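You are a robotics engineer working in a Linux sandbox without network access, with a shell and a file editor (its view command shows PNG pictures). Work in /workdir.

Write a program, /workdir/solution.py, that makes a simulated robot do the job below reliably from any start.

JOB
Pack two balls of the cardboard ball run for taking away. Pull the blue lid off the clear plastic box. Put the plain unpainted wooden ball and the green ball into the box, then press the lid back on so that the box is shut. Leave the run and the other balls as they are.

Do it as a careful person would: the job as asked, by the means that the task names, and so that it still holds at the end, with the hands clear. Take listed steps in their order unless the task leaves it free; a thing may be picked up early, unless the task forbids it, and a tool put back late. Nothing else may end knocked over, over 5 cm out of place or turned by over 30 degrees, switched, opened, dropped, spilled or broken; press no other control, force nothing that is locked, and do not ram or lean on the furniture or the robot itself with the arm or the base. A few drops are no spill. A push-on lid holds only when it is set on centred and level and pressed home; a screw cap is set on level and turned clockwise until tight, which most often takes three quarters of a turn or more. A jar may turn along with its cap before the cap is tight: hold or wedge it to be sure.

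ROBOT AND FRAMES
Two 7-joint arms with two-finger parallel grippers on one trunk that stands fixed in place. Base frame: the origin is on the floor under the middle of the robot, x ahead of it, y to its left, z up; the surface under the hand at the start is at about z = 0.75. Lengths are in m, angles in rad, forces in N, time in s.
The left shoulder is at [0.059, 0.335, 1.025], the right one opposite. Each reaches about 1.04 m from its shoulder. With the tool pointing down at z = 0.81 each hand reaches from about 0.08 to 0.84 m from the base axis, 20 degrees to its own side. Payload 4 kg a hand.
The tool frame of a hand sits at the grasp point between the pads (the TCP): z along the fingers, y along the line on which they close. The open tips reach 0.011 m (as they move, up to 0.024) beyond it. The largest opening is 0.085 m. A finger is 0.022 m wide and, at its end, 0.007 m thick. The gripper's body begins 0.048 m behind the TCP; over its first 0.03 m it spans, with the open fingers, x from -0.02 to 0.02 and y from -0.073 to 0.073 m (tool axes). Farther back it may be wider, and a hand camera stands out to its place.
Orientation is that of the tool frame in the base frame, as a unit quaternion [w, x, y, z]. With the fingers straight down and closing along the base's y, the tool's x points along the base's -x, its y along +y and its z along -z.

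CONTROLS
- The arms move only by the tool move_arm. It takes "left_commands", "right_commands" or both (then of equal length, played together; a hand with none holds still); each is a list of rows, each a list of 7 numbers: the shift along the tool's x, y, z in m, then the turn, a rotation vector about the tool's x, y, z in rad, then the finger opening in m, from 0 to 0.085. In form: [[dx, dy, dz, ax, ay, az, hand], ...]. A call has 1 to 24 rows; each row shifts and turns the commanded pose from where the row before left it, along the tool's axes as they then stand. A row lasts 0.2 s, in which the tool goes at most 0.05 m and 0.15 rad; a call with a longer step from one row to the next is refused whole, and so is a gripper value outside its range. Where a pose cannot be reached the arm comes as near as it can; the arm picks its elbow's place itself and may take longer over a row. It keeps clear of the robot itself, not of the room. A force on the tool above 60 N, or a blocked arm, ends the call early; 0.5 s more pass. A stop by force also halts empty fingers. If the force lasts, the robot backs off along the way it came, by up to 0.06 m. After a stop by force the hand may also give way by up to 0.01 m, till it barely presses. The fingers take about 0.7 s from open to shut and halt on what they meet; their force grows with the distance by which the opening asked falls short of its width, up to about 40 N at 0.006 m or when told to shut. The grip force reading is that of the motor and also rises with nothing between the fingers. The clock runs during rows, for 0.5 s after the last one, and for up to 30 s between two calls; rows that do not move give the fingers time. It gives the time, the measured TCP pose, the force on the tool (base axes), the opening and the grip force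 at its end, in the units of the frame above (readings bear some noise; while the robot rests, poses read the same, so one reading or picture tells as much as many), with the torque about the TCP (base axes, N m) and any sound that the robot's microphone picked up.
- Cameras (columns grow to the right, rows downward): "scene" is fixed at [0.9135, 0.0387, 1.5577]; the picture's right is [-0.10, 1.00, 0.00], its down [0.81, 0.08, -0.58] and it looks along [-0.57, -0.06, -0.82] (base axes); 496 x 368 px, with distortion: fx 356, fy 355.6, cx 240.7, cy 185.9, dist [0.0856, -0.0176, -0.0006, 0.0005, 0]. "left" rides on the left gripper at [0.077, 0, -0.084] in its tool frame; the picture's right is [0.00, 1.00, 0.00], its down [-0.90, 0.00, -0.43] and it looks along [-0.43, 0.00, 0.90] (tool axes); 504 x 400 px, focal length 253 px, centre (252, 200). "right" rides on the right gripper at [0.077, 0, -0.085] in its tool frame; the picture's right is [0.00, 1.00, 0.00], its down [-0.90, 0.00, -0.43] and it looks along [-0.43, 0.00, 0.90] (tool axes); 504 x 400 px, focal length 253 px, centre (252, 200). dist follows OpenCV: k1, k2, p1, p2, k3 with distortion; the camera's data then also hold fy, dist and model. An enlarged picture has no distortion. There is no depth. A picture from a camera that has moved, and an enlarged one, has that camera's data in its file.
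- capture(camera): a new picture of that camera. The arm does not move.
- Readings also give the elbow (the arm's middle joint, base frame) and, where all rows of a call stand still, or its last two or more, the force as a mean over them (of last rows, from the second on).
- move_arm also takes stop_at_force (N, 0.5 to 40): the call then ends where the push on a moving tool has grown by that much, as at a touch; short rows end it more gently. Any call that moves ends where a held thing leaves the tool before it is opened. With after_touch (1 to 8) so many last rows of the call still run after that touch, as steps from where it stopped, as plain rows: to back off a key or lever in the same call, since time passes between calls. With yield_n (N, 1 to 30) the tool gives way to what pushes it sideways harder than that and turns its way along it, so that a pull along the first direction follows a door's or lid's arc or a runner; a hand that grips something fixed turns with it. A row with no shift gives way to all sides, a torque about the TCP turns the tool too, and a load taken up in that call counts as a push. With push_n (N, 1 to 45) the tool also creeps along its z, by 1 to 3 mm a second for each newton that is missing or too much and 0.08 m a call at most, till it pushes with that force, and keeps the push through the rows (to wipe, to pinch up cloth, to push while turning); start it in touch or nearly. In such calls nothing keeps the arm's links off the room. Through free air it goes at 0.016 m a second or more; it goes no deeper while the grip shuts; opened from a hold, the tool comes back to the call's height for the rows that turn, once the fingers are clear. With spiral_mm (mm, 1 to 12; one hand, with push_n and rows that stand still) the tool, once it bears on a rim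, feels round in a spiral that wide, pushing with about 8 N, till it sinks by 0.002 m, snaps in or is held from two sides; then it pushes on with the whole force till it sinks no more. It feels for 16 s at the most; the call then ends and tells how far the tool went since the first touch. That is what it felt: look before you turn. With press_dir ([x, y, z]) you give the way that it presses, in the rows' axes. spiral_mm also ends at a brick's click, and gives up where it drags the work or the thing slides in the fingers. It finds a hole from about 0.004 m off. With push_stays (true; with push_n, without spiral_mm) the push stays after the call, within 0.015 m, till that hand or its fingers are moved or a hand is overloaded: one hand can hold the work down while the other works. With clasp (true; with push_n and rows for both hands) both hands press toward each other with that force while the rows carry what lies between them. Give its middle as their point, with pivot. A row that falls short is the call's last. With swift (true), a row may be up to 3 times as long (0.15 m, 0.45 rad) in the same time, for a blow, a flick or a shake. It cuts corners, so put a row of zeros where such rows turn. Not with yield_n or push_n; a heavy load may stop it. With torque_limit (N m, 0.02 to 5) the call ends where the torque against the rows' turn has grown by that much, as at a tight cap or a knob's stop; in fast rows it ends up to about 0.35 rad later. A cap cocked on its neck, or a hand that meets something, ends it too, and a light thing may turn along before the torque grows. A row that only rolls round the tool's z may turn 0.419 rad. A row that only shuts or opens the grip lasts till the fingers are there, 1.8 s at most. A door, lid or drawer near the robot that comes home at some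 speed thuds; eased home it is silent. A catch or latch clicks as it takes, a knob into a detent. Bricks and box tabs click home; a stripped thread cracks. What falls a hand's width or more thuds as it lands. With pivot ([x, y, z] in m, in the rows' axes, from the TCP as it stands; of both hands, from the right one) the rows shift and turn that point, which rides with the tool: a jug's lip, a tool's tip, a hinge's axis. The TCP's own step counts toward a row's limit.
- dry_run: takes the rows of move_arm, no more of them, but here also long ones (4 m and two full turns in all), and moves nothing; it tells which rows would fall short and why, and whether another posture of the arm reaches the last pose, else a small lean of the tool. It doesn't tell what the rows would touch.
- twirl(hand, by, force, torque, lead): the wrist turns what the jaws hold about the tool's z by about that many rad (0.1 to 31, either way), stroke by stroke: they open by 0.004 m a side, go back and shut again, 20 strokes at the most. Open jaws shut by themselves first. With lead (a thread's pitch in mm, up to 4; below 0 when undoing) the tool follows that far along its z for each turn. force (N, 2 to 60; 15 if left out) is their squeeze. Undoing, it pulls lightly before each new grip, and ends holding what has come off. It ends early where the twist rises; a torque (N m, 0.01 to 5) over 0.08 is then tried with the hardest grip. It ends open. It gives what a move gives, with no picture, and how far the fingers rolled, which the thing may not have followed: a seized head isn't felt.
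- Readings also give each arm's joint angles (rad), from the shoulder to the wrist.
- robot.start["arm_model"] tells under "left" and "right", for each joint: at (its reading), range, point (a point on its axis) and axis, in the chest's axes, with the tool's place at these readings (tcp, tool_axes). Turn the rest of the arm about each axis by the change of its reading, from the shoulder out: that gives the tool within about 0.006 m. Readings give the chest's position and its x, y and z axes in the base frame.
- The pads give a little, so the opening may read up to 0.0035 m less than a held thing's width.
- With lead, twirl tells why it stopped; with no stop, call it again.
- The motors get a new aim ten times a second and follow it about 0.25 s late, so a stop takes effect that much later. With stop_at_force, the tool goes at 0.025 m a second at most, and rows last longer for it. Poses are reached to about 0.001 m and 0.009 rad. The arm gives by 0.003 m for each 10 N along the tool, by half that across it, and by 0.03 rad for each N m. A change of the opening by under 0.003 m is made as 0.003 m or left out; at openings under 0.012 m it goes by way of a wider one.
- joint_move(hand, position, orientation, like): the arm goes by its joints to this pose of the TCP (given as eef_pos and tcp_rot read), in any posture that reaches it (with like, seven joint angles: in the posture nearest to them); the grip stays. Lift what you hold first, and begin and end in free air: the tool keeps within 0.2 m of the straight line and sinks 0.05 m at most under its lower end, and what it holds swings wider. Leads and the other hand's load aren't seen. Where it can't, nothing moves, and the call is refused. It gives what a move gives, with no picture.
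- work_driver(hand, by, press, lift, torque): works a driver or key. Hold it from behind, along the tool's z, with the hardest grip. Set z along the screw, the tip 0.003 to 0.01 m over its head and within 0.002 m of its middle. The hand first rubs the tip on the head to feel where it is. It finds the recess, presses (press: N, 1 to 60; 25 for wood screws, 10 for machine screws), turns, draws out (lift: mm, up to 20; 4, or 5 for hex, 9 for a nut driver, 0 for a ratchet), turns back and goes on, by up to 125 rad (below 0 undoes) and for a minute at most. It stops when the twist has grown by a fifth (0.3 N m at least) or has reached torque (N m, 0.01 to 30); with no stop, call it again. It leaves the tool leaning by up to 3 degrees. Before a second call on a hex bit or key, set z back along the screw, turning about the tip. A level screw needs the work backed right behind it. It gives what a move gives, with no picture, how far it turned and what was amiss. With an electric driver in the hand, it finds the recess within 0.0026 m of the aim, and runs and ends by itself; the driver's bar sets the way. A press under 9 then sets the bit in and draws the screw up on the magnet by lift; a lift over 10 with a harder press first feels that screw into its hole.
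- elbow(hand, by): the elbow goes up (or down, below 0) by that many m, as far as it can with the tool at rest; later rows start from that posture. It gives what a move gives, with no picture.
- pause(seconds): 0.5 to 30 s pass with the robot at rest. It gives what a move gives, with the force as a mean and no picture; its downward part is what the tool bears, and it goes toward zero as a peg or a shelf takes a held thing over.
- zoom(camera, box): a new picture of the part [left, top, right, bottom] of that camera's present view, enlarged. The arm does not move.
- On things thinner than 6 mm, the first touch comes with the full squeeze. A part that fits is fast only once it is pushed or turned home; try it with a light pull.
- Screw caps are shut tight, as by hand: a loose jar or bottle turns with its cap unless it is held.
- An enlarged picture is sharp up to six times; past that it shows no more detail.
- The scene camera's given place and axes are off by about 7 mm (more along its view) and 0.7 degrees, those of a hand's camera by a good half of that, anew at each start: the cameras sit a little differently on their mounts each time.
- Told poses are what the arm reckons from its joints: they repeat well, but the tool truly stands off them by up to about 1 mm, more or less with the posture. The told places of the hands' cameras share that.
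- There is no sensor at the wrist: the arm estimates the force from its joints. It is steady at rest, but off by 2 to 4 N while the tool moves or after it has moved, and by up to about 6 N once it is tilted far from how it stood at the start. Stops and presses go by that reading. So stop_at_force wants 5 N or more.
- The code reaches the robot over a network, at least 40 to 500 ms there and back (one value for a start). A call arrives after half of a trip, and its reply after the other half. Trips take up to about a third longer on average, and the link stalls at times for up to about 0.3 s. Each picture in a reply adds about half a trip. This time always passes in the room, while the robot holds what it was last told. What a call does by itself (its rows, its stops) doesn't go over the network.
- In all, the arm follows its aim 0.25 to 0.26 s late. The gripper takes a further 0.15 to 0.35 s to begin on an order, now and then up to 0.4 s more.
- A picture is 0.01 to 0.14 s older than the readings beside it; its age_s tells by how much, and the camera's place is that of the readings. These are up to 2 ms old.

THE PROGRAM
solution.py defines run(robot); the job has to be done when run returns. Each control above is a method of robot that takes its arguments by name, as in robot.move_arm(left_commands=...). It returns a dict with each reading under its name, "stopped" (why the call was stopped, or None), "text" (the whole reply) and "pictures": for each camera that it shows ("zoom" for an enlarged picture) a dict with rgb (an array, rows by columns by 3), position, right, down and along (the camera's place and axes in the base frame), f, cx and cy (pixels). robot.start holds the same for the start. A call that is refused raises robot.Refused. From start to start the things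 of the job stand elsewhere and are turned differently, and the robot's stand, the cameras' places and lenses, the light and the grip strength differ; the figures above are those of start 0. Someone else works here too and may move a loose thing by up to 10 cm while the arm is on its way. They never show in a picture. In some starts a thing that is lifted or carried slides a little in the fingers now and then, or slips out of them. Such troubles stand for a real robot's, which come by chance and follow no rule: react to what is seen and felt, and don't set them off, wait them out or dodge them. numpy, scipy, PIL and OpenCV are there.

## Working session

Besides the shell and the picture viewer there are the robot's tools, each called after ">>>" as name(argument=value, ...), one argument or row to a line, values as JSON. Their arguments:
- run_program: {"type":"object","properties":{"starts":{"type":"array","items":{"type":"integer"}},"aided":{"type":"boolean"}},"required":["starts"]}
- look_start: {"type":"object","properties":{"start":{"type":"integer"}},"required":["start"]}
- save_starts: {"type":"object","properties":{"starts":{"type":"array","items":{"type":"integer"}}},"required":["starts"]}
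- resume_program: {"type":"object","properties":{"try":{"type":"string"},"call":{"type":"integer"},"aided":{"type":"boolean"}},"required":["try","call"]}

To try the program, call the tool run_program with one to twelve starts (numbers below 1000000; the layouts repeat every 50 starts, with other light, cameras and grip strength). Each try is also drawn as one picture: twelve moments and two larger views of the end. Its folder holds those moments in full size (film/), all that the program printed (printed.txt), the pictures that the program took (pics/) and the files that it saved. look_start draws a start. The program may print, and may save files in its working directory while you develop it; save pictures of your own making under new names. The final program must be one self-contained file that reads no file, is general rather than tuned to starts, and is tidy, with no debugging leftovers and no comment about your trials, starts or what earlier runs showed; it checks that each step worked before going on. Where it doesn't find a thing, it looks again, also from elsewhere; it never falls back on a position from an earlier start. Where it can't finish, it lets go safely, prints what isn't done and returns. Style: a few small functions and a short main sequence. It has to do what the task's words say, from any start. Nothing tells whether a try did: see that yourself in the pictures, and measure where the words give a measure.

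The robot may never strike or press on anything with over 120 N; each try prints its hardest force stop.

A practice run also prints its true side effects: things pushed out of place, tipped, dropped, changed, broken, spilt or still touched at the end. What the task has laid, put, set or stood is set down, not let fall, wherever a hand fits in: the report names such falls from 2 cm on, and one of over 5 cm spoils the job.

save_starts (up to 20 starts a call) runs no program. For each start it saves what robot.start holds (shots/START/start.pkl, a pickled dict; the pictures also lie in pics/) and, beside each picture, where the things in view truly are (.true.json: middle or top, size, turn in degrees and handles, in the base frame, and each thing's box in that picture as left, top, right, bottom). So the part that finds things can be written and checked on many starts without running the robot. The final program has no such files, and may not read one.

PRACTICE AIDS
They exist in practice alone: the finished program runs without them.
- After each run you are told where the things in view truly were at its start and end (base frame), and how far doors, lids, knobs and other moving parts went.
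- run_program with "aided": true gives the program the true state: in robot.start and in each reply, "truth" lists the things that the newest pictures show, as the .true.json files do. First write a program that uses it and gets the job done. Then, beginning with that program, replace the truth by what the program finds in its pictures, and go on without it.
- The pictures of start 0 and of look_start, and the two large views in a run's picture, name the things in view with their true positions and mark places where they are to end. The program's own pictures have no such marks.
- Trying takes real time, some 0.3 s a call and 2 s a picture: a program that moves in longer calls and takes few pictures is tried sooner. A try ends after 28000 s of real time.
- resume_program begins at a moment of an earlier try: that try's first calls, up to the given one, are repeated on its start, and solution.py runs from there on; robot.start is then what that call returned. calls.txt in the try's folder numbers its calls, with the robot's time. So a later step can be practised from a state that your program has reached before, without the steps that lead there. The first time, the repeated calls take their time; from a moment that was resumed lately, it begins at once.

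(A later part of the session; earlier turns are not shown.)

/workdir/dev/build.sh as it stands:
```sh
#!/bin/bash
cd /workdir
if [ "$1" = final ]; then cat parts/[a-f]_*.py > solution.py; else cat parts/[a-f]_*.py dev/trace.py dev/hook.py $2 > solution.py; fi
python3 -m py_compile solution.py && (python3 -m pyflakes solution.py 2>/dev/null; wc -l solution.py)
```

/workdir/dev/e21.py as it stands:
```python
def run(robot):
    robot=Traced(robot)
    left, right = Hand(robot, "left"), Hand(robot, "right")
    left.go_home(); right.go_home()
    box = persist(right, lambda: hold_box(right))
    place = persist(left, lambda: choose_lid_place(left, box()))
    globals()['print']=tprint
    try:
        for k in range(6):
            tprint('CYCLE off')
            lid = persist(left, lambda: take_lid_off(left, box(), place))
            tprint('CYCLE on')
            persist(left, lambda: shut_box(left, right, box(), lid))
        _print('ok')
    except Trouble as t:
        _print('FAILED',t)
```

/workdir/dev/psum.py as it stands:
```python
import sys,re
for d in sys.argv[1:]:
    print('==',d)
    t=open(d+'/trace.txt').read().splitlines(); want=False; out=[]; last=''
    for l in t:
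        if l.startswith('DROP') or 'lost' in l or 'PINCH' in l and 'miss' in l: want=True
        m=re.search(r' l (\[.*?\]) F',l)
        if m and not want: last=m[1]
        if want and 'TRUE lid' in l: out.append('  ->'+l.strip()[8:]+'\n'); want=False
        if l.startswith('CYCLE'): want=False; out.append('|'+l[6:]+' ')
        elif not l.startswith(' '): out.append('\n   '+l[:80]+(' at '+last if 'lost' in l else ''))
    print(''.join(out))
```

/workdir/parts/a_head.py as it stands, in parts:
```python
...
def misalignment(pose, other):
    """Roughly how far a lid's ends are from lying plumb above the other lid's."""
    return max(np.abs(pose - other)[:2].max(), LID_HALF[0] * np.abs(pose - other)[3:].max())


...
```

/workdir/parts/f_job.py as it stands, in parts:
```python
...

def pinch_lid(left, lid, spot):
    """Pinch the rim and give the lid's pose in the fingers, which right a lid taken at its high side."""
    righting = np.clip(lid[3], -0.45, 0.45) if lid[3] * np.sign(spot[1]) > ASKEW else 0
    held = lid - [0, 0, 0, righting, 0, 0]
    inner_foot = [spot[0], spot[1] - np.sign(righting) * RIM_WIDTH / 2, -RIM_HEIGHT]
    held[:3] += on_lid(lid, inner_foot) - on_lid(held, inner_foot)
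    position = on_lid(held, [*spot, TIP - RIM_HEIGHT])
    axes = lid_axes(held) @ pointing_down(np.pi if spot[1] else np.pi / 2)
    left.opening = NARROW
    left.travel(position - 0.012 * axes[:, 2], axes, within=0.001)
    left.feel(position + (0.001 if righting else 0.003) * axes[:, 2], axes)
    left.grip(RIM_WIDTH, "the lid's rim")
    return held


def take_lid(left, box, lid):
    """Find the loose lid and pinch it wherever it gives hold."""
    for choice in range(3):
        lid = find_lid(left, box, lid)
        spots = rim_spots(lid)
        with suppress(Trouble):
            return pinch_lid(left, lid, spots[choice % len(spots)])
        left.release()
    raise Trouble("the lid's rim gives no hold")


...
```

```bash
cd /workdir; for d in runs/043_*; do echo == $d; grep -n -B2 -A1 "still fast" $d/trace.txt | grep -v "^--" | cut -c1-200 | head -30; done; echo; grep -h "0\.029\|0\.028\|0\.0[23]" runs/043_start73/trace.txt | grep "stop_at_force': 6" | cut -c1-170 | head -30
```

```text
== runs/043_start69
383-  #274 t=441.8 l [0.5002, 0.0289, 0.8383] F=[0, 0, 4] w=0.0280 {'stop_at_force': 6}  
384-  #275 t=443.0 l [0.5008, 0.0293, 0.8383] F=[-2, 2, 7] w=0.0120   ['heard: snap']
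385:Try 1: the lid is still fast.
386-  #276 t=444.1 l [0.5007, 0.0295, 0.8383] F=[-1, 2, 0] w=0.0120 {'stop_at_force': 6} row 2 (left hand): the force on the tool changed by as much as was asked; the c 
== runs/043_start71
664-  #473 t=746.9 l [0.4999, -0.0207, 0.8387] F=[1, 3, 7] w=0.0280 {'stop_at_force': 6}  ['heard: snap']
665-  #474 t=748.0 l [0.5002, -0.02, 0.8396] F=[-1, 4, 8] w=0.0120   
666:Try 1: the lid is still fast.
667-  #475 t=749.2 l [0.5002, -0.0201, 0.8397] F=[0, 3, 2] w=0.0120 {'stop_at_force': 6} row 3 (left hand): the force on the tool changed by as much as was asked; the c 
== runs/043_start73
60-  #42 t=75.6 l [0.4494, 0.0291, 0.8388] F=[1, 0, 1] w=0.0280 {'stop_at_force': 6} row 5 (left hand): the force on the tool changed by as much as was asked; the c ['heard: snap']
61-  #43 t=77.1 l [0.4496, 0.0291, 0.8396] F=[-1, 0, 4] w=0.0120   
62:Try 1: the lid is still fast.
63-  #44 t=78.4 l [0.4495, 0.029, 0.8396] F=[0, -1, 0] w=0.0120 {'stop_at_force': 6} row 2 (left hand): the force on the tool changed by as much as was asked; the c 
85-  #63 t=114.3 l [0.4492, 0.0285, 0.8375] F=[0, 0, 6] w=0.0280 {'stop_at_force': 6}  
86-  #64 t=116.0 l [0.4494, 0.0298, 0.8379] F=[-1, 2, 4] w=0.0120   ['heard: snap']
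87:Try 2: the lid is still fast.
88-  #65 t=117.3 l [0.4493, 0.0298, 0.8379] F=[-1, -1, 2] w=0.0120 {'stop_at_force': 6} row 2 (left hand): the force on the tool changed by as much as was asked; the c 
108-  #82 t=151.1 l [0.4491, 0.0291, 0.8376] F=[-2, 0, 6] w=0.0280 {'stop_at_force': 6}  
109-  #83 t=152.8 l [0.4494, 0.0296, 0.8379] F=[-1, 1, 6] w=0.0120   ['heard: snap']
110:Try 3: the lid is still fast.
111-  #84 t=154.2 l [0.4493, 0.0295, 0.8382] F=[0, -2, 0] w=0.0120 {'stop_at_force': 6} row 3 (left hand): the force on the tool changed by as much as was asked; the c 
224-  #167 t=318.2 l [0.4497, 0.0292, 0.8379] F=[-1, 1, 4] w=0.0280 {'stop_at_force': 6}  
225-  #168 t=319.8 l [0.4496, 0.0295, 0.8382] F=[-1, 0, 6] w=0.0120   ['heard: snap']
226:Try 1: the lid is still fast.
227-  #169 t=321.1 l [0.4496, 0.0297, 0.8383] F=[-1, 0, 1] w=0.0120 {'stop_at_force': 6} row 2 (left hand): the force on the tool changed by as much as was asked; the c 
390-  #287 t=548.0 l [0.4492, 0.0278, 0.8388] F=[-1, -2, 1] w=0.0280 {'stop_at_force': 6} row 6 (left hand): the force on the tool changed by as much as was asked; the c ['heard: snap']
391-  #288 t=549.8 l [0.4493, 0.0285, 0.8394] F=[1, 1, 5] w=0.0120   
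392:Try 1: the lid is still fast.
393-  #289 t=551.1 l [0.4492, 0.0286, 0.8394] F=[1, 0, 1] w=0.0120 {'stop_at_force': 6} row 2 (left hand): the force on the tool changed by as much as was asked; the c 

  #30 t=53.5 l [0.4079, -0.0468, 0.8371] F=[-1, -1, 6] w=0.0284 {'stop_at_force': 6}  
  #42 t=75.6 l [0.4494, 0.0291, 0.8388] F=[1, 0, 1] w=0.0280 {'stop_at_force': 6} row 5 (left hand): the force on the tool changed by as much as was asked; the c ['heard:
  #44 t=78.4 l [0.4495, 0.029, 0.8396] F=[0, -1, 0] w=0.0120 {'stop_at_force': 6} row 2 (left hand): the force on the tool changed by as much as was asked; the c 
  #52 t=93.7 l [0.4078, -0.0467, 0.839] F=[-1, 0, 2] w=0.0280 {'stop_at_force': 6} row 5 (left hand): the force on the tool changed by as much as was asked; the c 
  #63 t=114.3 l [0.4492, 0.0285, 0.8375] F=[0, 0, 6] w=0.0280 {'stop_at_force': 6}  
  #65 t=117.3 l [0.4493, 0.0298, 0.8379] F=[-1, -1, 2] w=0.0120 {'stop_at_force': 6} row 2 (left hand): the force on the tool changed by as much as was asked; the c 
  #71 t=130.6 l [0.4076, -0.0468, 0.8389] F=[-1, 0, 2] w=0.0280 {'stop_at_force': 6} row 5 (left hand): the force on the tool changed by as much as was asked; the c 
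  #82 t=151.1 l [0.4491, 0.0291, 0.8376] F=[-2, 0, 6] w=0.0280 {'stop_at_force': 6}  
  #84 t=154.2 l [0.4493, 0.0295, 0.8382] F=[0, -2, 0] w=0.0120 {'stop_at_force': 6} row 3 (left hand): the force on the tool changed by as much as was asked; the c 
  #90 t=169.3 l [0.4081, -0.0469, 0.8389] F=[-1, 0, 1] w=0.0280 {'stop_at_force': 6} row 6 (left hand): the force on the tool changed by as much as was asked; the c 
  #101 t=190.1 l [0.4505, 0.0285, 0.838] F=[0, 0, 4] w=0.0280 {'stop_at_force': 6}  
  #123 t=233.9 l [0.3391, 0.2093, 0.7965] F=[0, 0, 3] w=0.0280 {'stop_at_force': 6} row 6 (left hand): the force on the tool changed by as much as was asked; the c 
  #129 t=252.5 l [0.45, 0.0392, 0.8651] F=[2, 0, 3] w=0.0120 {'stop_at_force': 6}  
  #132 t=255.5 l [0.448, 0.0394, 0.8648] F=[-1, -1, 0] w=0.0120 {'stop_at_force': 6}  
  #136 t=260.9 l [0.4481, 0.0299, 0.8528] F=[0, 1, 2] w=0.0120 {'stop_at_force': 6}  
  #139 t=264.8 l [0.4484, 0.0295, 0.8418] F=[0, 0, 2] w=0.0120 {'stop_at_force': 6}  
  #155 t=296.2 l [0.408, -0.0468, 0.8375] F=[-1, 1, 6] w=0.0280 {'stop_at_force': 6}  
  #167 t=318.2 l [0.4497, 0.0292, 0.8379] F=[-1, 1, 4] w=0.0280 {'stop_at_force': 6}  
  #169 t=321.1 l [0.4496, 0.0297, 0.8383] F=[-1, 0, 1] w=0.0120 {'stop_at_force': 6} row 2 (left hand): the force on the tool changed by as much as was asked; the c 
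  #175 t=334.3 l [0.4086, -0.0469, 0.8384] F=[-1, 1, 7] w=0.0280 {'stop_at_force': 6}  
  #190 t=359.3 l [0.45, 0.0284, 0.8377] F=[0, 0, 5] w=0.0280 {'stop_at_force': 6}  
  #207 t=396.0 l [0.3966, 0.1905, 0.7967] F=[0, 0, 3] w=0.0280 {'stop_at_force': 6} row 5 (left hand): the force on the tool changed by as much as was asked; the c 
  #221 t=422.0 l [0.397, 0.192, 0.7966] F=[0, 0, 2] w=0.0280 {'stop_at_force': 6} row 5 (left hand): the force on the tool changed by as much as was asked; the c 
  #242 t=461.7 l [0.3409, 0.2061, 0.7967] F=[0, 0, 2] w=0.0280 {'stop_at_force': 6} row 6 (left hand): the force on the tool changed by as much as was asked; the c 
  #248 t=480.5 l [0.4503, 0.038, 0.8644] F=[0, -1, 1] w=0.0120 {'stop_at_force': 6}  
  #252 t=486.1 l [0.4494, 0.0288, 0.8517] F=[0, 0, 3] w=0.0120 {'stop_at_force': 6}  
  #255 t=490.1 l [0.4493, 0.0285, 0.842] F=[0, 0, 1] w=0.0120 {'stop_at_force': 6}  
  #272 t=523.2 l [0.4076, -0.0472, 0.8377] F=[0, 0, 2] w=0.0280 {'stop_at_force': 6} row 6 (left hand): the force on the tool changed by as much as was asked; the c 
  #287 t=548.0 l [0.4492, 0.0278, 0.8388] F=[-1, -2, 1] w=0.0280 {'stop_at_force': 6} row 6 (left hand): the force on the tool changed by as much as was asked; the c ['he
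  #289 t=551.1 l [0.4492, 0.0286, 0.8394] F=[1, 0, 1] w=0.0120 {'stop_at_force': 6} row 2 (left hand): the force on the tool changed by as much as was asked; the c 
```

```bash
cd /workdir; cp -r parts dev/parts_v043; python3 - <<'E'
p='parts/f_job.py'; s=open(p).read()
s=s.replace('''def pinch_lid(left, lid, spot):
    """Pinch the rim and give the lid's pose in the fingers, which right a lid taken at its high side."""
''','''def pinch_lid(left, lid, spot, gently=False):
    """Pinch the rim and give the lid's pose in the fingers, which right a lid taken at its high side."""
''')
s=s.replace("(0.001 if righting else 0.003)","(0.001 if gently or righting else 0.003)")
s=s.replace('''    """Find the loose lid and pinch it wherever it gives hold."""''','''    """Find the loose lid and pinch it wherever it gives hold, gently where it could snap home."""''')
s=s.replace("return pinch_lid(left, lid, spots[choice % len(spots)])","return pinch_lid(left, lid, spots[choice % len(spots)], gently=misalignment(lid, box) < 0.003)")
open(p,'w').write(s)
E
cat dev/hook.py; dev/build.sh dev dev/e21.py
```

```text
# ---- development hooks
import builtins as _b, sys as _sys
_log=open('trace.txt','w')
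_print=_b.print
def tprint(*a): _print(*a,file=_log,flush=True)
def print(*a):
    tprint(*a)
    if a and not str(a[0]).startswith('  '): _print(*a)
np.set_printoptions(suppress=True,precision=4,linewidth=170)
def _spy(name,show):
    f=globals()[name]
    def g(*a,**k):
        r=f(*a,**k); tprint('    '+name,show(r,*a)); return r
    g.__name__=name; globals()[name]=g
_spy('fit_ball',lambda r,v,c,n:f'{n} {r[0]} {r[1]:.2f}')
_spy('fit_lid',lambda r,*a:f'{r[0]} {r[2]:.2f}'+(f' mount {r[1]}' if len(a)>3 else ''))
_spy('clutter',lambda r,*a:r)
_spy('misalignment',lambda r,p,o:f'{r:.4f} {(p-o)*1000}')
for _n in ('hold_box','choose_lid_place','take_lid_off','pack_ball','set_lid_on','shut_box'): _spy(_n,lambda r,*a:f'DONE {r}')
_run=run
def run(robot): _run(Traced(robot))
_pinch=pinch_lid
def pinch_lid(left,lid,spot):
    try: return _pinch(left,lid,spot)
    except Trouble as t:
        tprint('PINCH miss',np.round(spot,2),np.round(lid[2:5],3),str(t)[13:30]); raise
870 solution.py
```

>>> run_program(
  starts=[73,69,76,78],
  aided=true,
)

```text
start 73: the program crashed; ended at 70 s after 39 calls; force stops 0; side effects: stock box is still touched; picture: runs/044_start73/film.png
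truly, at the start (base frame, m): stock box middle [0.45, -0.05, 0.78], turned -90.0 degrees; wooden ball middle [0.724, 0.057, 0.778], turned -90.0 degrees; green ball middle [0.468, 0.327, 0.759], turned 119.0 degrees; lid middle [0.45, -0.05, 0.809], turned -90.0 degrees; alt key middle [0.589, 0.406, 0.854], slid to -0.0 (shut 0.0, open 0.002); space key middle [0.625, 0.354, 0.854], slid to -0.0 (shut 0.0, open 0.002); fn key middle [0.577, 0.423, 0.854], slid to -0.0 (shut 0.0, open 0.002); ctrl key middle [0.565, 0.44, 0.854], slid to -0.0 (shut 0.0, open 0.002); left arrow key middle [0.661, 0.303, 0.854], slid to -0.0 (shut 0.0, open 0.002); C key middle [0.623, 0.396, 0.854], slid to -0.0 (shut 0.0, open 0.002); V key middle [0.633, 0.383, 0.854], slid to -0.0 (shut 0.0, open 0.002); X key middle [0.613, 0.41, 0.854], slid to -0.0 (shut 0.0, open 0.002); B key middle [0.642, 0.369, 0.854], slid to -0.0 (shut 0.0, open 0.002); Z key middle [0.604, 0.424, 0.854], slid to -0.0 (shut 0.0, open 0.002); up arrow key middle [0.673, 0.286, 0.854], slid to -0.0 (shut 0.0, open 0.002); N key middle [0.652, 0.356, 0.854], slid to -0.0 (shut 0.0, open 0.002)
truly, at the end (base frame, m): stock box middle [0.45, -0.05, 0.78], turned -90.0 degrees; wooden ball middle [0.724, 0.057, 0.778], turned -90.0 degrees; green ball middle [0.468, 0.327, 0.759], turned 119.0 degrees; lid middle [0.45, -0.05, 0.811], turned -90.0 degrees; craft stick middle [0.495, -0.45, 0.751], turned -78.0 degrees; right arrow key middle [0.696, 0.252, 0.854], slid to -0.0 (shut 0.0, open 0.002); cardboard ball run middle [0.807, -0.169, 0.855], turned -90.0 degrees; down arrow key middle [0.685, 0.269, 0.854], slid to -0.0 (shut 0.0, open 0.002); up arrow key middle [0.673, 0.286, 0.854], slid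 to -0.0 (shut 0.0, open 0.002); carrying handle middle [0.627, 0.292, 0.793], turned to 0.0 degrees (shut 0.0, open 90.0); left arrow key middle [0.661, 0.303, 0.854], slid to -0.0 (shut 0.0, open 0.002); right shift key middle [0.708, 0.275, 0.854], slid to -0.0 (shut 0.0, open 0.002); slash key middle [0.69, 0.301, 0.854], slid to -0.0 (shut 0.0, open 0.002); full stop key middle [0.68, 0.315, 0.854], slid to -0.0 (shut 0.0, open 0.002); enter key middle [0.729, 0.285, 0.854], slid to -0.0 (shut 0.0, open 0.002); comma key middle [0.671, 0.328, 0.854], slid to -0.0 (shut 0.0, open 0.002)
truly, parts that move: alt key slides from 0 (shut) to 2 (open) mm: -0 at the start, -0 to -0 on the way, -0 at the end; space key slides from 0 (shut) to 2 (open) mm: -0 at the start, -0 to -0 on the way, -0 at the end; fn key slides from 0 (shut) to 2 (open) mm: -0 at the start, -0 to -0 on the way, -0 at the end; ctrl key slides from 0 (shut) to 2 (open) mm: -0 at the start, -0 to -0 on the way, -0 at the end; left arrow key slides from 0 (shut) to 2 (open) mm: -0 at the start, -0 to -0 on the way, -0 at the end; C key slides from 0 (shut) to 2 (open) mm: -0 at the start, -0 to -0 on the way, -0 at the end; V key slides from 0 (shut) to 2 (open) mm: -0 at the start, -0 to -0 on the way, -0 at the end; X key slides from 0 (shut) to 2 (open) mm: -0 at the start, -0 to -0 on the way, -0 at the end
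Traceback (most recent call last):
  File "solution.py", line 865, in run
    lid = persist(left, lambda: take_lid_off(left, box(), place))
  File "solution.py", line 771, in persist
    return step()
  File "solution.py", line 865, in <lambda>
    lid = persist(left, lambda: take_lid_off(left, box(), place))
                                ~~~~~~~~~~~~^^^^^^^^^^^^^^^^^^^^
  File "solution.py", line 841, in g
    r=f(*a,**k); tprint('    '+name,show(r,*a)); return r
  File "solution.py", line 632, in take_lid_off
    lid = take_lid(left, box, box)
  File "solution.py", line 593, in take_lid
    return pinch_lid(left, lid, spots[choice % len(spots)], gently=misalignment(lid, box) < 0.003)
TypeError: pinch_lid() got an unexpected keyword argument 'gently'

start 69: the program crashed; ended at 57 s after 38 calls; force stops 0; side effects: stock box is still touched; picture: runs/044_start69/film.png
truly, at the start (base frame, m): stock box middle [0.5, -0.05, 0.78], turned -90.0 degrees; wooden ball middle [0.774, 0.057, 0.778], turned -90.0 degrees; green ball middle [0.625, -0.001, 0.759], turned -110.0 degrees; lid middle [0.5, -0.05, 0.809], turned -90.0 degrees; craft stick middle [0.545, -0.45, 0.751], turned -78.0 degrees; left arrow key middle [0.711, 0.303, 0.854], slid to -0.0 (shut 0.0, open 0.002); up arrow key middle [0.723, 0.286, 0.854], slid to -0.0 (shut 0.0, open 0.002); space key middle [0.675, 0.354, 0.854], slid to -0.0 (shut 0.0, open 0.002); down arrow key middle [0.735, 0.269, 0.854], slid to -0.0 (shut 0.0, open 0.002); right arrow key middle [0.746, 0.252, 0.854], slid to -0.0 (shut 0.0, open 0.002); alt key middle [0.639, 0.406, 0.854], slid to -0.0 (shut 0.0, open 0.002); carrying handle middle [0.677, 0.292, 0.793], turned to 0.0 degrees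 (shut 0.0, open 90.0); comma key middle [0.721, 0.328, 0.854], slid to -0.0 (shut 0.0, open 0.002); M key middle [0.711, 0.342, 0.854], slid to -0.0 (shut 0.0, open 0.002); full stop key middle [0.73, 0.315, 0.854], slid to -0.0 (shut 0.0, open 0.002); N key middle [0.702, 0.356, 0.854], slid to -0.0 (shut 0.0, open 0.002)
truly, at the end (base frame, m): stock box middle [0.5, -0.05, 0.78], turned -90.0 degrees; wooden ball middle [0.774, 0.057, 0.778], turned -90.0 degrees; green ball middle [0.625, -0.001, 0.759], turned -110.0 degrees; lid middle [0.5, -0.05, 0.811], turned -90.0 degrees; craft stick middle [0.545, -0.45, 0.751], turned -78.0 degrees; right arrow key middle [0.746, 0.252, 0.854], slid to -0.0 (shut 0.0, open 0.002); cardboard ball run middle [0.857, -0.169, 0.855], turned -90.0 degrees; down arrow key middle [0.735, 0.269, 0.854], slid to -0.0 (shut 0.0, open 0.002); up arrow key middle [0.723, 0.286, 0.854], slid to -0.0 (shut 0.0, open 0.002); carrying handle middle [0.677, 0.292, 0.793], turned to 0.0 degrees (shut 0.0, open 90.0); left arrow key middle [0.711, 0.303, 0.854], slid to -0.0 (shut 0.0, open 0.002); right shift key middle [0.758, 0.275, 0.854], slid to -0.0 (shut 0.0, open 0.002); slash key middle [0.74, 0.301, 0.854], slid to -0.0 (shut 0.0, open 0.002); full stop key middle [0.73, 0.315, 0.854], slid to -0.0 (shut 0.0, open 0.002); enter key middle [0.779, 0.285, 0.854], slid to -0.0 (shut 0.0, open 0.002); comma key middle [0.721, 0.328, 0.854], slid to -0.0 (shut 0.0, open 0.002)
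truly, parts that move: left arrow key slides from 0 (shut) to 2 (open) mm: -0 at the start, -0 to -0 on the way, -0 at the end; up arrow key slides from 0 (shut) to 2 (open) mm: -0 at the start, -0 to -0 on the way, -0 at the end; space key slides from 0 (shut) to 2 (open) mm: -0 at the start, -0 to -0 on the way, -0 at the end; down arrow key slides from 0 (shut) to 2 (open) mm: -0 at the start, -0 to -0 on the way, -0 at the end; right arrow key slides from 0 (shut) to 2 (open) mm: -0 at the start, -0 to -0 on the way, -0 at the end; alt key slides from 0 (shut) to 2 (open) mm: -0 at the start, -0 to -0 on the way, -0 at the end; carrying handle turns from 0 (shut) to 90 (open) degrees: 0 at the start, 0 to 0 on the way, 0 at the end; comma key slides from 0 (shut) to 2 (open) mm: -0 at the start, -0 to -0 on the way, -0 at the end
Traceback (most recent call last):
  File "solution.py", line 865, in run
    lid = persist(left, lambda: take_lid_off(left, box(), place))
  File "solution.py", line 771, in persist
    return step()
  File "solution.py", line 865, in <lambda>
    lid = persist(left, lambda: take_lid_off(left, box(), place))
                                ~~~~~~~~~~~~^^^^^^^^^^^^^^^^^^^^
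  File "solution.py", line 841, in g
    r=f(*a,**k); tprint('    '+name,show(r,*a)); return r
  File "solution.py", line 632, in take_lid_off
    lid = take_lid(left, box, box)
  File "solution.py", line 593, in take_lid
    return pinch_lid(left, lid, spots[choice % len(spots)], gently=misalignment(lid, box) < 0.003)
TypeError: pinch_lid() got an unexpected keyword argument 'gently'

start 76: the program crashed; ended at 63 s after 40 calls; force stops 0; side effects: stock box is still touched; picture: runs/044_start76/film.png
truly, at the start (base frame, m): stock box middle [0.45, -0.15, 0.78], turned -90.0 degrees; wooden ball middle [0.724, -0.043, 0.778], turned -90.0 degrees; green ball middle [0.545, -0.056, 0.759], turned 139.0 degrees; lid middle [0.45, -0.15, 0.809], turned -90.0 degrees; left arrow key middle [0.661, 0.203, 0.854], slid to -0.0 (shut 0.0, open 0.002); up arrow key middle [0.673, 0.186, 0.854], slid to -0.0 (shut 0.0, open 0.002); down arrow key middle [0.684, 0.169, 0.854], slid to -0.0 (shut 0.0, open 0.002); space key middle [0.625, 0.254, 0.854], slid to -0.0 (shut 0.0, open 0.002); right arrow key middle [0.696, 0.152, 0.854], slid to -0.0 (shut 0.0, open 0.002); comma key middle [0.671, 0.228, 0.854], slid to -0.0 (shut 0.0, open 0.002); full stop key middle [0.68, 0.215, 0.854], slid to -0.0 (shut 0.0, open 0.002); M key middle [0.661, 0.242, 0.854], slid to -0.0 (shut 0.0, open 0.002); slash key middle [0.69, 0.201, 0.854], slid to -0.0 (shut 0.0, open 0.002); N key middle [0.652, 0.256, 0.854], slid to -0.0 (shut 0.0, open 0.002); carrying handle middle [0.627, 0.192, 0.793], turned to 0.0 degrees (shut 0.0, open 90.0); alt key middle [0.589, 0.306, 0.854], slid to -0.0 (shut 0.0, open 0.002)
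truly, at the end (base frame, m): stock box middle [0.45, -0.15, 0.78], turned -90.0 degrees; wooden ball middle [0.724, -0.043, 0.778], turned -90.0 degrees; green ball middle [0.545, -0.056, 0.759], turned 139.0 degrees; lid middle [0.45, -0.15, 0.811], turned -90.0 degrees; craft stick middle [0.495, -0.55, 0.751], turned -78.0 degrees; right arrow key middle [0.696, 0.152, 0.854], slid to -0.0 (shut 0.0, open 0.002); cardboard ball run middle [0.807, -0.269, 0.855], turned -90.0 degrees; down arrow key middle [0.684, 0.169, 0.854], slid to -0.0 (shut 0.0, open 0.002); up arrow key middle [0.673, 0.186, 0.854], slid to -0.0 (shut 0.0, open 0.002); carrying handle middle [0.627, 0.192, 0.793], turned to 0.0 degrees (shut 0.0, open 90.0); left arrow key middle [0.661, 0.203, 0.854], slid to -0.0 (shut 0.0, open 0.002); right shift key middle [0.708, 0.175, 0.854], slid to -0.0 (shut 0.0, open 0.002); slash key middle [0.69, 0.201, 0.854], slid to -0.0 (shut 0.0, open 0.002); full stop key middle [0.68, 0.215, 0.854], slid to -0.0 (shut 0.0, open 0.002); enter key middle [0.729, 0.185, 0.854], slid to -0.0 (shut 0.0, open 0.002); comma key middle [0.671, 0.228, 0.854], slid to -0.0 (shut 0.0, open 0.002)
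truly, parts that move: left arrow key slides from 0 (shut) to 2 (open) mm: -0 at the start, -0 to -0 on the way, -0 at the end; up arrow key slides from 0 (shut) to 2 (open) mm: -0 at the start, -0 to -0 on the way, -0 at the end; down arrow key slides from 0 (shut) to 2 (open) mm: -0 at the start, -0 to -0 on the way, -0 at the end; space key slides from 0 (shut) to 2 (open) mm: -0 at the start, -0 to -0 on the way, -0 at the end; right arrow key slides from 0 (shut) to 2 (open) mm: -0 at the start, -0 to -0 on the way, -0 at the end; comma key slides from 0 (shut) to 2 (open) mm: -0 at the start, -0 to -0 on the way, -0 at the end; full stop key slides from 0 (shut) to 2 (open) mm: -0 at the start, -0 to -0 on the way, -0 at the end; M key slides from 0 (shut) to 2 (open) mm: -0 at the start, -0 to -0 on the way, -0 at the end
Traceback (most recent call last):
  File "solution.py", line 865, in run
    lid = persist(left, lambda: take_lid_off(left, box(), place))
  File "solution.py", line 771, in persist
    return step()
  File "solution.py", line 865, in <lambda>
    lid = persist(left, lambda: take_lid_off(left, box(), place))
                                ~~~~~~~~~~~~^^^^^^^^^^^^^^^^^^^^
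  File "solution.py", line 841, in g
    r=f(*a,**k); tprint('    '+name,show(r,*a)); return r
  File "solution.py", line 632, in take_lid_off
    lid = take_lid(left, box, box)
  File "solution.py", line 593, in take_lid
    return pinch_lid(left, lid, spots[choice % len(spots)], gently=misalignment(lid, box) < 0.003)
TypeError: pinch_lid() got an unexpected keyword argument 'gently'

start 78: the program crashed; ended at 68 s after 39 calls; force stops 0; side effects: stock box is still touched; picture: runs/044_start78/film.png
truly, at the start (base frame, m): stock box middle [0.5, -0.1, 0.78], turned -90.0 degrees; wooden ball middle [0.774, 0.007, 0.778], turned -90.0 degrees; green ball middle [0.68, 0.015, 0.759], turned -116.0 degrees; lid middle [0.5, -0.1, 0.809], turned -90.0 degrees; space key middle [0.675, 0.304, 0.854], slid to -0.0 (shut 0.0, open 0.002); left arrow key middle [0.711, 0.253, 0.854], slid to -0.0 (shut 0.0, open 0.002); up arrow key middle [0.723, 0.236, 0.854], slid to -0.0 (shut 0.0, open 0.002); alt key middle [0.639, 0.356, 0.854], slid to -0.0 (shut 0.0, open 0.002); down arrow key middle [0.735, 0.219, 0.854], slid to -0.0 (shut 0.0, open 0.002); fn key middle [0.627, 0.373, 0.854], slid to -0.0 (shut 0.0, open 0.002); craft stick middle [0.545, -0.5, 0.751], turned -78.0 degrees; right arrow key middle [0.746, 0.202, 0.854], slid to -0.0 (shut 0.0, open 0.002); N key middle [0.702, 0.306, 0.854], slid to -0.0 (shut 0.0, open 0.002); M key middle [0.711, 0.292, 0.854], slid to -0.0 (shut 0.0, open 0.002); B key middle [0.692, 0.319, 0.854], slid to -0.0 (shut 0.0, open 0.002); ctrl key middle [0.615, 0.39, 0.854], slid to -0.0 (shut 0.0, open 0.002)
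truly, at the end (base frame, m): stock box middle [0.5, -0.1, 0.78], turned -90.0 degrees; wooden ball middle [0.774, 0.007, 0.778], turned -90.0 degrees; green ball middle [0.68, 0.015, 0.759], turned -116.0 degrees; lid middle [0.501, -0.1, 0.811], turned -90.0 degrees; craft stick middle [0.545, -0.5, 0.751], turned -78.0 degrees; right arrow key middle [0.746, 0.202, 0.854], slid to -0.0 (shut 0.0, open 0.002); cardboard ball run middle [0.857, -0.219, 0.855], turned -90.0 degrees; down arrow key middle [0.735, 0.219, 0.854], slid to -0.0 (shut 0.0, open 0.002); up arrow key middle [0.723, 0.236, 0.854], slid to -0.0 (shut 0.0, open 0.002); carrying handle middle [0.677, 0.242, 0.793], turned to 0.0 degrees (shut 0.0, open 90.0); left arrow key middle [0.711, 0.253, 0.854], slid to -0.0 (shut 0.0, open 0.002); right shift key middle [0.758, 0.225, 0.854], slid to -0.0 (shut 0.0, open 0.002); slash key middle [0.74, 0.251, 0.854], slid to -0.0 (shut 0.0, open 0.002); full stop key middle [0.73, 0.265, 0.854], slid to -0.0 (shut 0.0, open 0.002); enter key middle [0.779, 0.235, 0.854], slid to -0.0 (shut 0.0, open 0.002); comma key middle [0.721, 0.278, 0.854], slid to -0.0 (shut 0.0, open 0.002)
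truly, parts that move: space key slides from 0 (shut) to 2 (open) mm: -0 at the start, -0 to -0 on the way, -0 at the end; left arrow key slides from 0 (shut) to 2 (open) mm: -0 at the start, -0 to -0 on the way, -0 at the end; up arrow key slides from 0 (shut) to 2 (open) mm: -0 at the start, -0 to -0 on the way, -0 at the end; alt key slides from 0 (shut) to 2 (open) mm: -0 at the start, -0 to -0 on the way, -0 at the end; down arrow key slides from 0 (shut) to 2 (open) mm: -0 at the start, -0 to -0 on the way, -0 at the end; fn key slides from 0 (shut) to 2 (open) mm: -0 at the start, -0 to -0 on the way, -0 at the end; right arrow key slides from 0 (shut) to 2 (open) mm: -0 at the start, -0 to -0 on the way, -0 at the end; N key slides from 0 (shut) to 2 (open) mm: -0 at the start, -0 to -0 on the way, -0 at the end
Traceback (most recent call last):
  File "solution.py", line 865, in run
    lid = persist(left, lambda: take_lid_off(left, box(), place))
  File "solution.py", line 771, in persist
    return step()
  File "solution.py", line 865, in <lambda>
    lid = persist(left, lambda: take_lid_off(left, box(), place))
                                ~~~~~~~~~~~~^^^^^^^^^^^^^^^^^^^^
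  File "solution.py", line 841, in g
    r=f(*a,**k); tprint('    '+name,show(r,*a)); return r
  File "solution.py", line 632, in take_lid_off
    lid = take_lid(left, box, box)
  File "solution.py", line 593, in take_lid
    return pinch_lid(left, lid, spots[choice % len(spots)], gently=misalignment(lid, box) < 0.003)
TypeError: pinch_lid() got an unexpected keyword argument 'gently'
```

```bash
cd /workdir; sed -i 's/^def pinch_lid(left,lid,spot):/def pinch_lid(left,lid,spot,**k):/; s/return _pinch(left,lid,spot)/return _pinch(left,lid,spot,**k)/' dev/hook.py; dev/build.sh dev dev/e21.py
```

```text
870 solution.py
```

>>> run_program(
  starts=[73,69,76],
  aided=true,
)

```text
start 73: the program ran to its end; ended at 1080 s after 564 calls; force stops 0; side effects: stock box is still touched; picture: runs/045_start73/film.png
truly, at the start (base frame, m): stock box middle [0.45, -0.05, 0.78], turned -90.0 degrees; wooden ball middle [0.724, 0.057, 0.778], turned -90.0 degrees; green ball middle [0.468, 0.327, 0.759], turned 119.0 degrees; lid middle [0.45, -0.05, 0.809], turned -90.0 degrees; alt key middle [0.589, 0.406, 0.854], slid to -0.0 (shut 0.0, open 0.002); space key middle [0.625, 0.354, 0.854], slid to -0.0 (shut 0.0, open 0.002); fn key middle [0.577, 0.423, 0.854], slid to -0.0 (shut 0.0, open 0.002); ctrl key middle [0.565, 0.44, 0.854], slid to -0.0 (shut 0.0, open 0.002); left arrow key middle [0.661, 0.303, 0.854], slid to -0.0 (shut 0.0, open 0.002); C key middle [0.623, 0.396, 0.854], slid to -0.0 (shut 0.0, open 0.002); V key middle [0.633, 0.383, 0.854], slid to -0.0 (shut 0.0, open 0.002); X key middle [0.613, 0.41, 0.854], slid to -0.0 (shut 0.0, open 0.002); B key middle [0.642, 0.369, 0.854], slid to -0.0 (shut 0.0, open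 0.002); Z key middle [0.604, 0.424, 0.854], slid to -0.0 (shut 0.0, open 0.002); up arrow key middle [0.673, 0.286, 0.854], slid to -0.0 (shut 0.0, open 0.002); N key middle [0.652, 0.356, 0.854], slid to -0.0 (shut 0.0, open 0.002)
truly, at the end (base frame, m): stock box middle [0.451, -0.05, 0.78], turned -90.0 degrees; wooden ball middle [0.724, 0.057, 0.778], turned -90.0 degrees; green ball middle [0.468, 0.327, 0.759], turned 119.0 degrees; lid middle [0.451, -0.05, 0.809], turned -90.0 degrees; craft stick middle [0.495, -0.45, 0.751], turned -78.0 degrees; cardboard ball run middle [0.807, -0.169, 0.855], turned -90.0 degrees; right arrow key middle [0.696, 0.252, 0.854], slid to -0.0 (shut 0.0, open 0.002); down arrow key middle [0.685, 0.269, 0.854], slid to -0.0 (shut 0.0, open 0.002); carrying handle middle [0.627, 0.292, 0.793], turned to 0.0 degrees (shut 0.0, open 90.0); up arrow key middle [0.673, 0.286, 0.854], slid to -0.0 (shut 0.0, open 0.002); left arrow key middle [0.661, 0.303, 0.854], slid to -0.0 (shut 0.0, open 0.002); right shift key middle [0.708, 0.275, 0.854], slid to -0.0 (shut 0.0, open 0.002); slash key middle [0.69, 0.301, 0.854], slid to -0.0 (shut 0.0, open 0.002); full stop key middle [0.68, 0.315, 0.854], slid to -0.0 (shut 0.0, open 0.002); enter key middle [0.729, 0.285, 0.854], slid to -0.0 (shut 0.0, open 0.002); comma key middle [0.671, 0.328, 0.854], slid to -0.0 (shut 0.0, open 0.002)
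truly, parts that move: alt key slides from 0 (shut) to 2 (open) mm: -0 at the start, -0 to -0 on the way, -0 at the end; space key slides from 0 (shut) to 2 (open) mm: -0 at the start, -0 to -0 on the way, -0 at the end; fn key slides from 0 (shut) to 2 (open) mm: -0 at the start, -0 to -0 on the way, -0 at the end; ctrl key slides from 0 (shut) to 2 (open) mm: -0 at the start, -0 to -0 on the way, -0 at the end; left arrow key slides from 0 (shut) to 2 (open) mm: -0 at the start, -0 to -0 on the way, -0 at the end; C key slides from 0 (shut) to 2 (open) mm: -0 at the start, -0 to -0 on the way, -0 at the end; V key slides from 0 (shut) to 2 (open) mm: -0 at the start, -0 to -0 on the way, -0 at the end; X key slides from 0 (shut) to 2 (open) mm: -0 at the start, -0 to -0 on the way, -0 at the end
ok

start 69: the program ran to its end; ended at 776 s after 476 calls; force stops 0; side effects: stock box is still touched; picture: runs/045_start69/film.png
truly, at the start (base frame, m): stock box middle [0.5, -0.05, 0.78], turned -90.0 degrees; wooden ball middle [0.774, 0.057, 0.778], turned -90.0 degrees; green ball middle [0.625, -0.001, 0.759], turned -110.0 degrees; lid middle [0.5, -0.05, 0.809], turned -90.0 degrees; craft stick middle [0.545, -0.45, 0.751], turned -78.0 degrees; left arrow key middle [0.711, 0.303, 0.854], slid to -0.0 (shut 0.0, open 0.002); up arrow key middle [0.723, 0.286, 0.854], slid to -0.0 (shut 0.0, open 0.002); space key middle [0.675, 0.354, 0.854], slid to -0.0 (shut 0.0, open 0.002); down arrow key middle [0.735, 0.269, 0.854], slid to -0.0 (shut 0.0, open 0.002); right arrow key middle [0.746, 0.252, 0.854], slid to -0.0 (shut 0.0, open 0.002); alt key middle [0.639, 0.406, 0.854], slid to -0.0 (shut 0.0, open 0.002); carrying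 handle middle [0.677, 0.292, 0.793], turned to 0.0 degrees (shut 0.0, open 90.0); comma key middle [0.721, 0.328, 0.854], slid to -0.0 (shut 0.0, open 0.002); M key middle [0.711, 0.342, 0.854], slid to -0.0 (shut 0.0, open 0.002); full stop key middle [0.73, 0.315, 0.854], slid to -0.0 (shut 0.0, open 0.002); N key middle [0.702, 0.356, 0.854], slid to -0.0 (shut 0.0, open 0.002)
truly, at the end (base frame, m): stock box middle [0.5, -0.05, 0.78], turned -90.0 degrees; wooden ball middle [0.774, 0.057, 0.778], turned -90.0 degrees; green ball middle [0.625, -0.001, 0.759], turned -110.0 degrees; lid middle [0.5, -0.05, 0.809], turned -90.0 degrees; craft stick middle [0.545, -0.45, 0.751], turned -78.0 degrees; cardboard ball run middle [0.857, -0.169, 0.855], turned -90.0 degrees; right arrow key middle [0.746, 0.252, 0.854], slid to -0.0 (shut 0.0, open 0.002); down arrow key middle [0.735, 0.269, 0.854], slid to -0.0 (shut 0.0, open 0.002); carrying handle middle [0.677, 0.292, 0.793], turned to 0.0 degrees (shut 0.0, open 90.0); up arrow key middle [0.723, 0.286, 0.854], slid to -0.0 (shut 0.0, open 0.002); left arrow key middle [0.711, 0.303, 0.854], slid to -0.0 (shut 0.0, open 0.002); right shift key middle [0.758, 0.275, 0.854], slid to -0.0 (shut 0.0, open 0.002); slash key middle [0.74, 0.301, 0.854], slid to -0.0 (shut 0.0, open 0.002); full stop key middle [0.73, 0.315, 0.854], slid to -0.0 (shut 0.0, open 0.002); enter key middle [0.779, 0.285, 0.854], slid to -0.0 (shut 0.0, open 0.002); comma key middle [0.721, 0.328, 0.854], slid to -0.0 (shut 0.0, open 0.002)
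truly, parts that move: left arrow key slides from 0 (shut) to 2 (open) mm: -0 at the start, -0 to -0 on the way, -0 at the end; up arrow key slides from 0 (shut) to 2 (open) mm: -0 at the start, -0 to -0 on the way, -0 at the end; space key slides from 0 (shut) to 2 (open) mm: -0 at the start, -0 to -0 on the way, -0 at the end; down arrow key slides from 0 (shut) to 2 (open) mm: -0 at the start, -0 to -0 on the way, -0 at the end; right arrow key slides from 0 (shut) to 2 (open) mm: -0 at the start, -0 to -0 on the way, -0 at the end; alt key slides from 0 (shut) to 2 (open) mm: -0 at the start, -0 to -0 on the way, -0 at the end; carrying handle turns from 0 (shut) to 90 (open) degrees: 0 at the start, 0 to 0 on the way, 0 at the end; comma key slides from 0 (shut) to 2 (open) mm: -0 at the start, -0 to -0 on the way, -0 at the end
ok

start 76: the program ran to its end; ended at 928 s after 543 calls; force stops 0; side effects: stock box is still touched; picture: runs/045_start76/film.png
truly, at the start (base frame, m): stock box middle [0.45, -0.15, 0.78], turned -90.0 degrees; wooden ball middle [0.724, -0.043, 0.778], turned -90.0 degrees; green ball middle [0.545, -0.056, 0.759], turned 139.0 degrees; lid middle [0.45, -0.15, 0.809], turned -90.0 degrees; left arrow key middle [0.661, 0.203, 0.854], slid to -0.0 (shut 0.0, open 0.002); up arrow key middle [0.673, 0.186, 0.854], slid to -0.0 (shut 0.0, open 0.002); down arrow key middle [0.684, 0.169, 0.854], slid to -0.0 (shut 0.0, open 0.002); space key middle [0.625, 0.254, 0.854], slid to -0.0 (shut 0.0, open 0.002); right arrow key middle [0.696, 0.152, 0.854], slid to -0.0 (shut 0.0, open 0.002); comma key middle [0.671, 0.228, 0.854], slid to -0.0 (shut 0.0, open 0.002); full stop key middle [0.68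, 0.215, 0.854], slid to -0.0 (shut 0.0, open 0.002); M key middle [0.661, 0.242, 0.854], slid to -0.0 (shut 0.0, open 0.002); slash key middle [0.69, 0.201, 0.854], slid to -0.0 (shut 0.0, open 0.002); N key middle [0.652, 0.256, 0.854], slid to -0.0 (shut 0.0, open 0.002); carrying handle middle [0.627, 0.192, 0.793], turned to 0.0 degrees (shut 0.0, open 90.0); alt key middle [0.589, 0.306, 0.854], slid to -0.0 (shut 0.0, open 0.002)
truly, at the end (base frame, m): stock box middle [0.45, -0.15, 0.78], turned -90.0 degrees; wooden ball middle [0.724, -0.043, 0.778], turned -90.0 degrees; green ball middle [0.545, -0.056, 0.759], turned 139.0 degrees; lid middle [0.45, -0.15, 0.809], turned -90.0 degrees; craft stick middle [0.495, -0.55, 0.751], turned -78.0 degrees; cardboard ball run middle [0.807, -0.269, 0.855], turned -90.0 degrees; right arrow key middle [0.696, 0.152, 0.854], slid to -0.0 (shut 0.0, open 0.002); down arrow key middle [0.684, 0.169, 0.854], slid to -0.0 (shut 0.0, open 0.002); carrying handle middle [0.627, 0.192, 0.793], turned to 0.0 degrees (shut 0.0, open 90.0); up arrow key middle [0.673, 0.186, 0.854], slid to -0.0 (shut 0.0, open 0.002); left arrow key middle [0.661, 0.203, 0.854], slid to -0.0 (shut 0.0, open 0.002); right shift key middle [0.708, 0.175, 0.854], slid to -0.0 (shut 0.0, open 0.002); slash key middle [0.69, 0.201, 0.854], slid to -0.0 (shut 0.0, open 0.002); full stop key middle [0.68, 0.215, 0.854], slid to -0.0 (shut 0.0, open 0.002); enter key middle [0.729, 0.185, 0.854], slid to -0.0 (shut 0.0, open 0.002); comma key middle [0.671, 0.228, 0.854], slid to -0.0 (shut 0.0, open 0.002)
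truly, parts that move: left arrow key slides from 0 (shut) to 2 (open) mm: -0 at the start, -0 to -0 on the way, -0 at the end; up arrow key slides from 0 (shut) to 2 (open) mm: -0 at the start, -0 to -0 on the way, -0 at the end; down arrow key slides from 0 (shut) to 2 (open) mm: -0 at the start, -0 to -0 on the way, -0 at the end; space key slides from 0 (shut) to 2 (open) mm: -0 at the start, -0 to -0 on the way, -0 at the end; right arrow key slides from 0 (shut) to 2 (open) mm: -0 at the start, -0 to -0 on the way, -0 at the end; comma key slides from 0 (shut) to 2 (open) mm: -0 at the start, -0 to -0 on the way, -0 at the end; full stop key slides from 0 (shut) to 2 (open) mm: -0 at the start, -0 to -0 on the way, -0 at the end; M key slides from 0 (shut) to 2 (open) mm: -0 at the start, -0 to -0 on the way, -0 at the end
ok
```

```bash
cd /workdir; python3 dev/psum.py runs/045_*; grep -c snap runs/045_*/trace.txt
```

```text
== runs/045_start69
|off |on 
   Try 1: the left hand lost what it held. at [0.3756, 0.071, 0.8379]  -> [0.5, -0.038, 0.837] -90.0 0
|off |on 
   Try 1: the left hand lost what it held. at [0.4999, 0.0824, 0.8768]  -> [0.5, 0.007, 0.812] -89.0 7
|off |on |off |on |off |on 
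   Try 1: the left hand lost what it held. at [0.5004, 0.0389, 0.8648]  -> [0.492, -0.038, 0.82] -92.0 11
|off |on 
   Try 1: the left hand lost what it held. at [0.5009, 0.0302, 0.8529]  -> [0.5, -0.05, 0.811] -90.0 0

== runs/045_start73
|off |on 
   Try 1: the lid has not gone home.|off 
   Try 1: the left hand lost what it held. at [0.4502, 0.2191, 0.8751]  -> [0.43, 0.117, 0.768] -88.0 0

   Try 2: the left hand lost what it held. at [0.3403, 0.2089, 0.823]  -> [0.342, 0.127, 0.768] -91.0 0

   Try 3: the left hand lost what it held. at [0.3413, 0.2057, 0.8617]  -> [0.339, 0.14, 0.768] -85.0 0
|on |off 
   Try 1: the left hand lost what it held. at [0.3407, 0.2086, 0.8075]  -> [0.344, 0.129, 0.768] -90.0 0
|on |off |on 
   Try 1: the left hand lost what it held. at [0.446, 0.2179, 0.8764]  -> [0.41, 0.134, 0.768] -90.0 0
|off |on |off |on 
== runs/045_start76
|off |on |off 
   Try 1: the lid is still fast.|on |off 
   Try 1: the left hand lost what it held. at [0.3404, 0.1122, 0.8755]  -> [0.372, 0.035, 0.768] -87.0 0
|on 
   Try 1: the left hand lost what it held. at [0.3408, 0.1107, 0.8215]  -> [0.451, -0.137, 0.835] -90.0 0
|off 
   Try 1: the lid is still fast.|on |off |on |off |on 
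   Try 1: the left hand lost what it held. at [0.3395, 0.1099, 0.8191]  -> [0.449, -0.138, 0.837] -90.0 0

runs/045_start69/trace.txt:6
runs/045_start73/trace.txt:7
runs/045_start76/trace.txt:8
```

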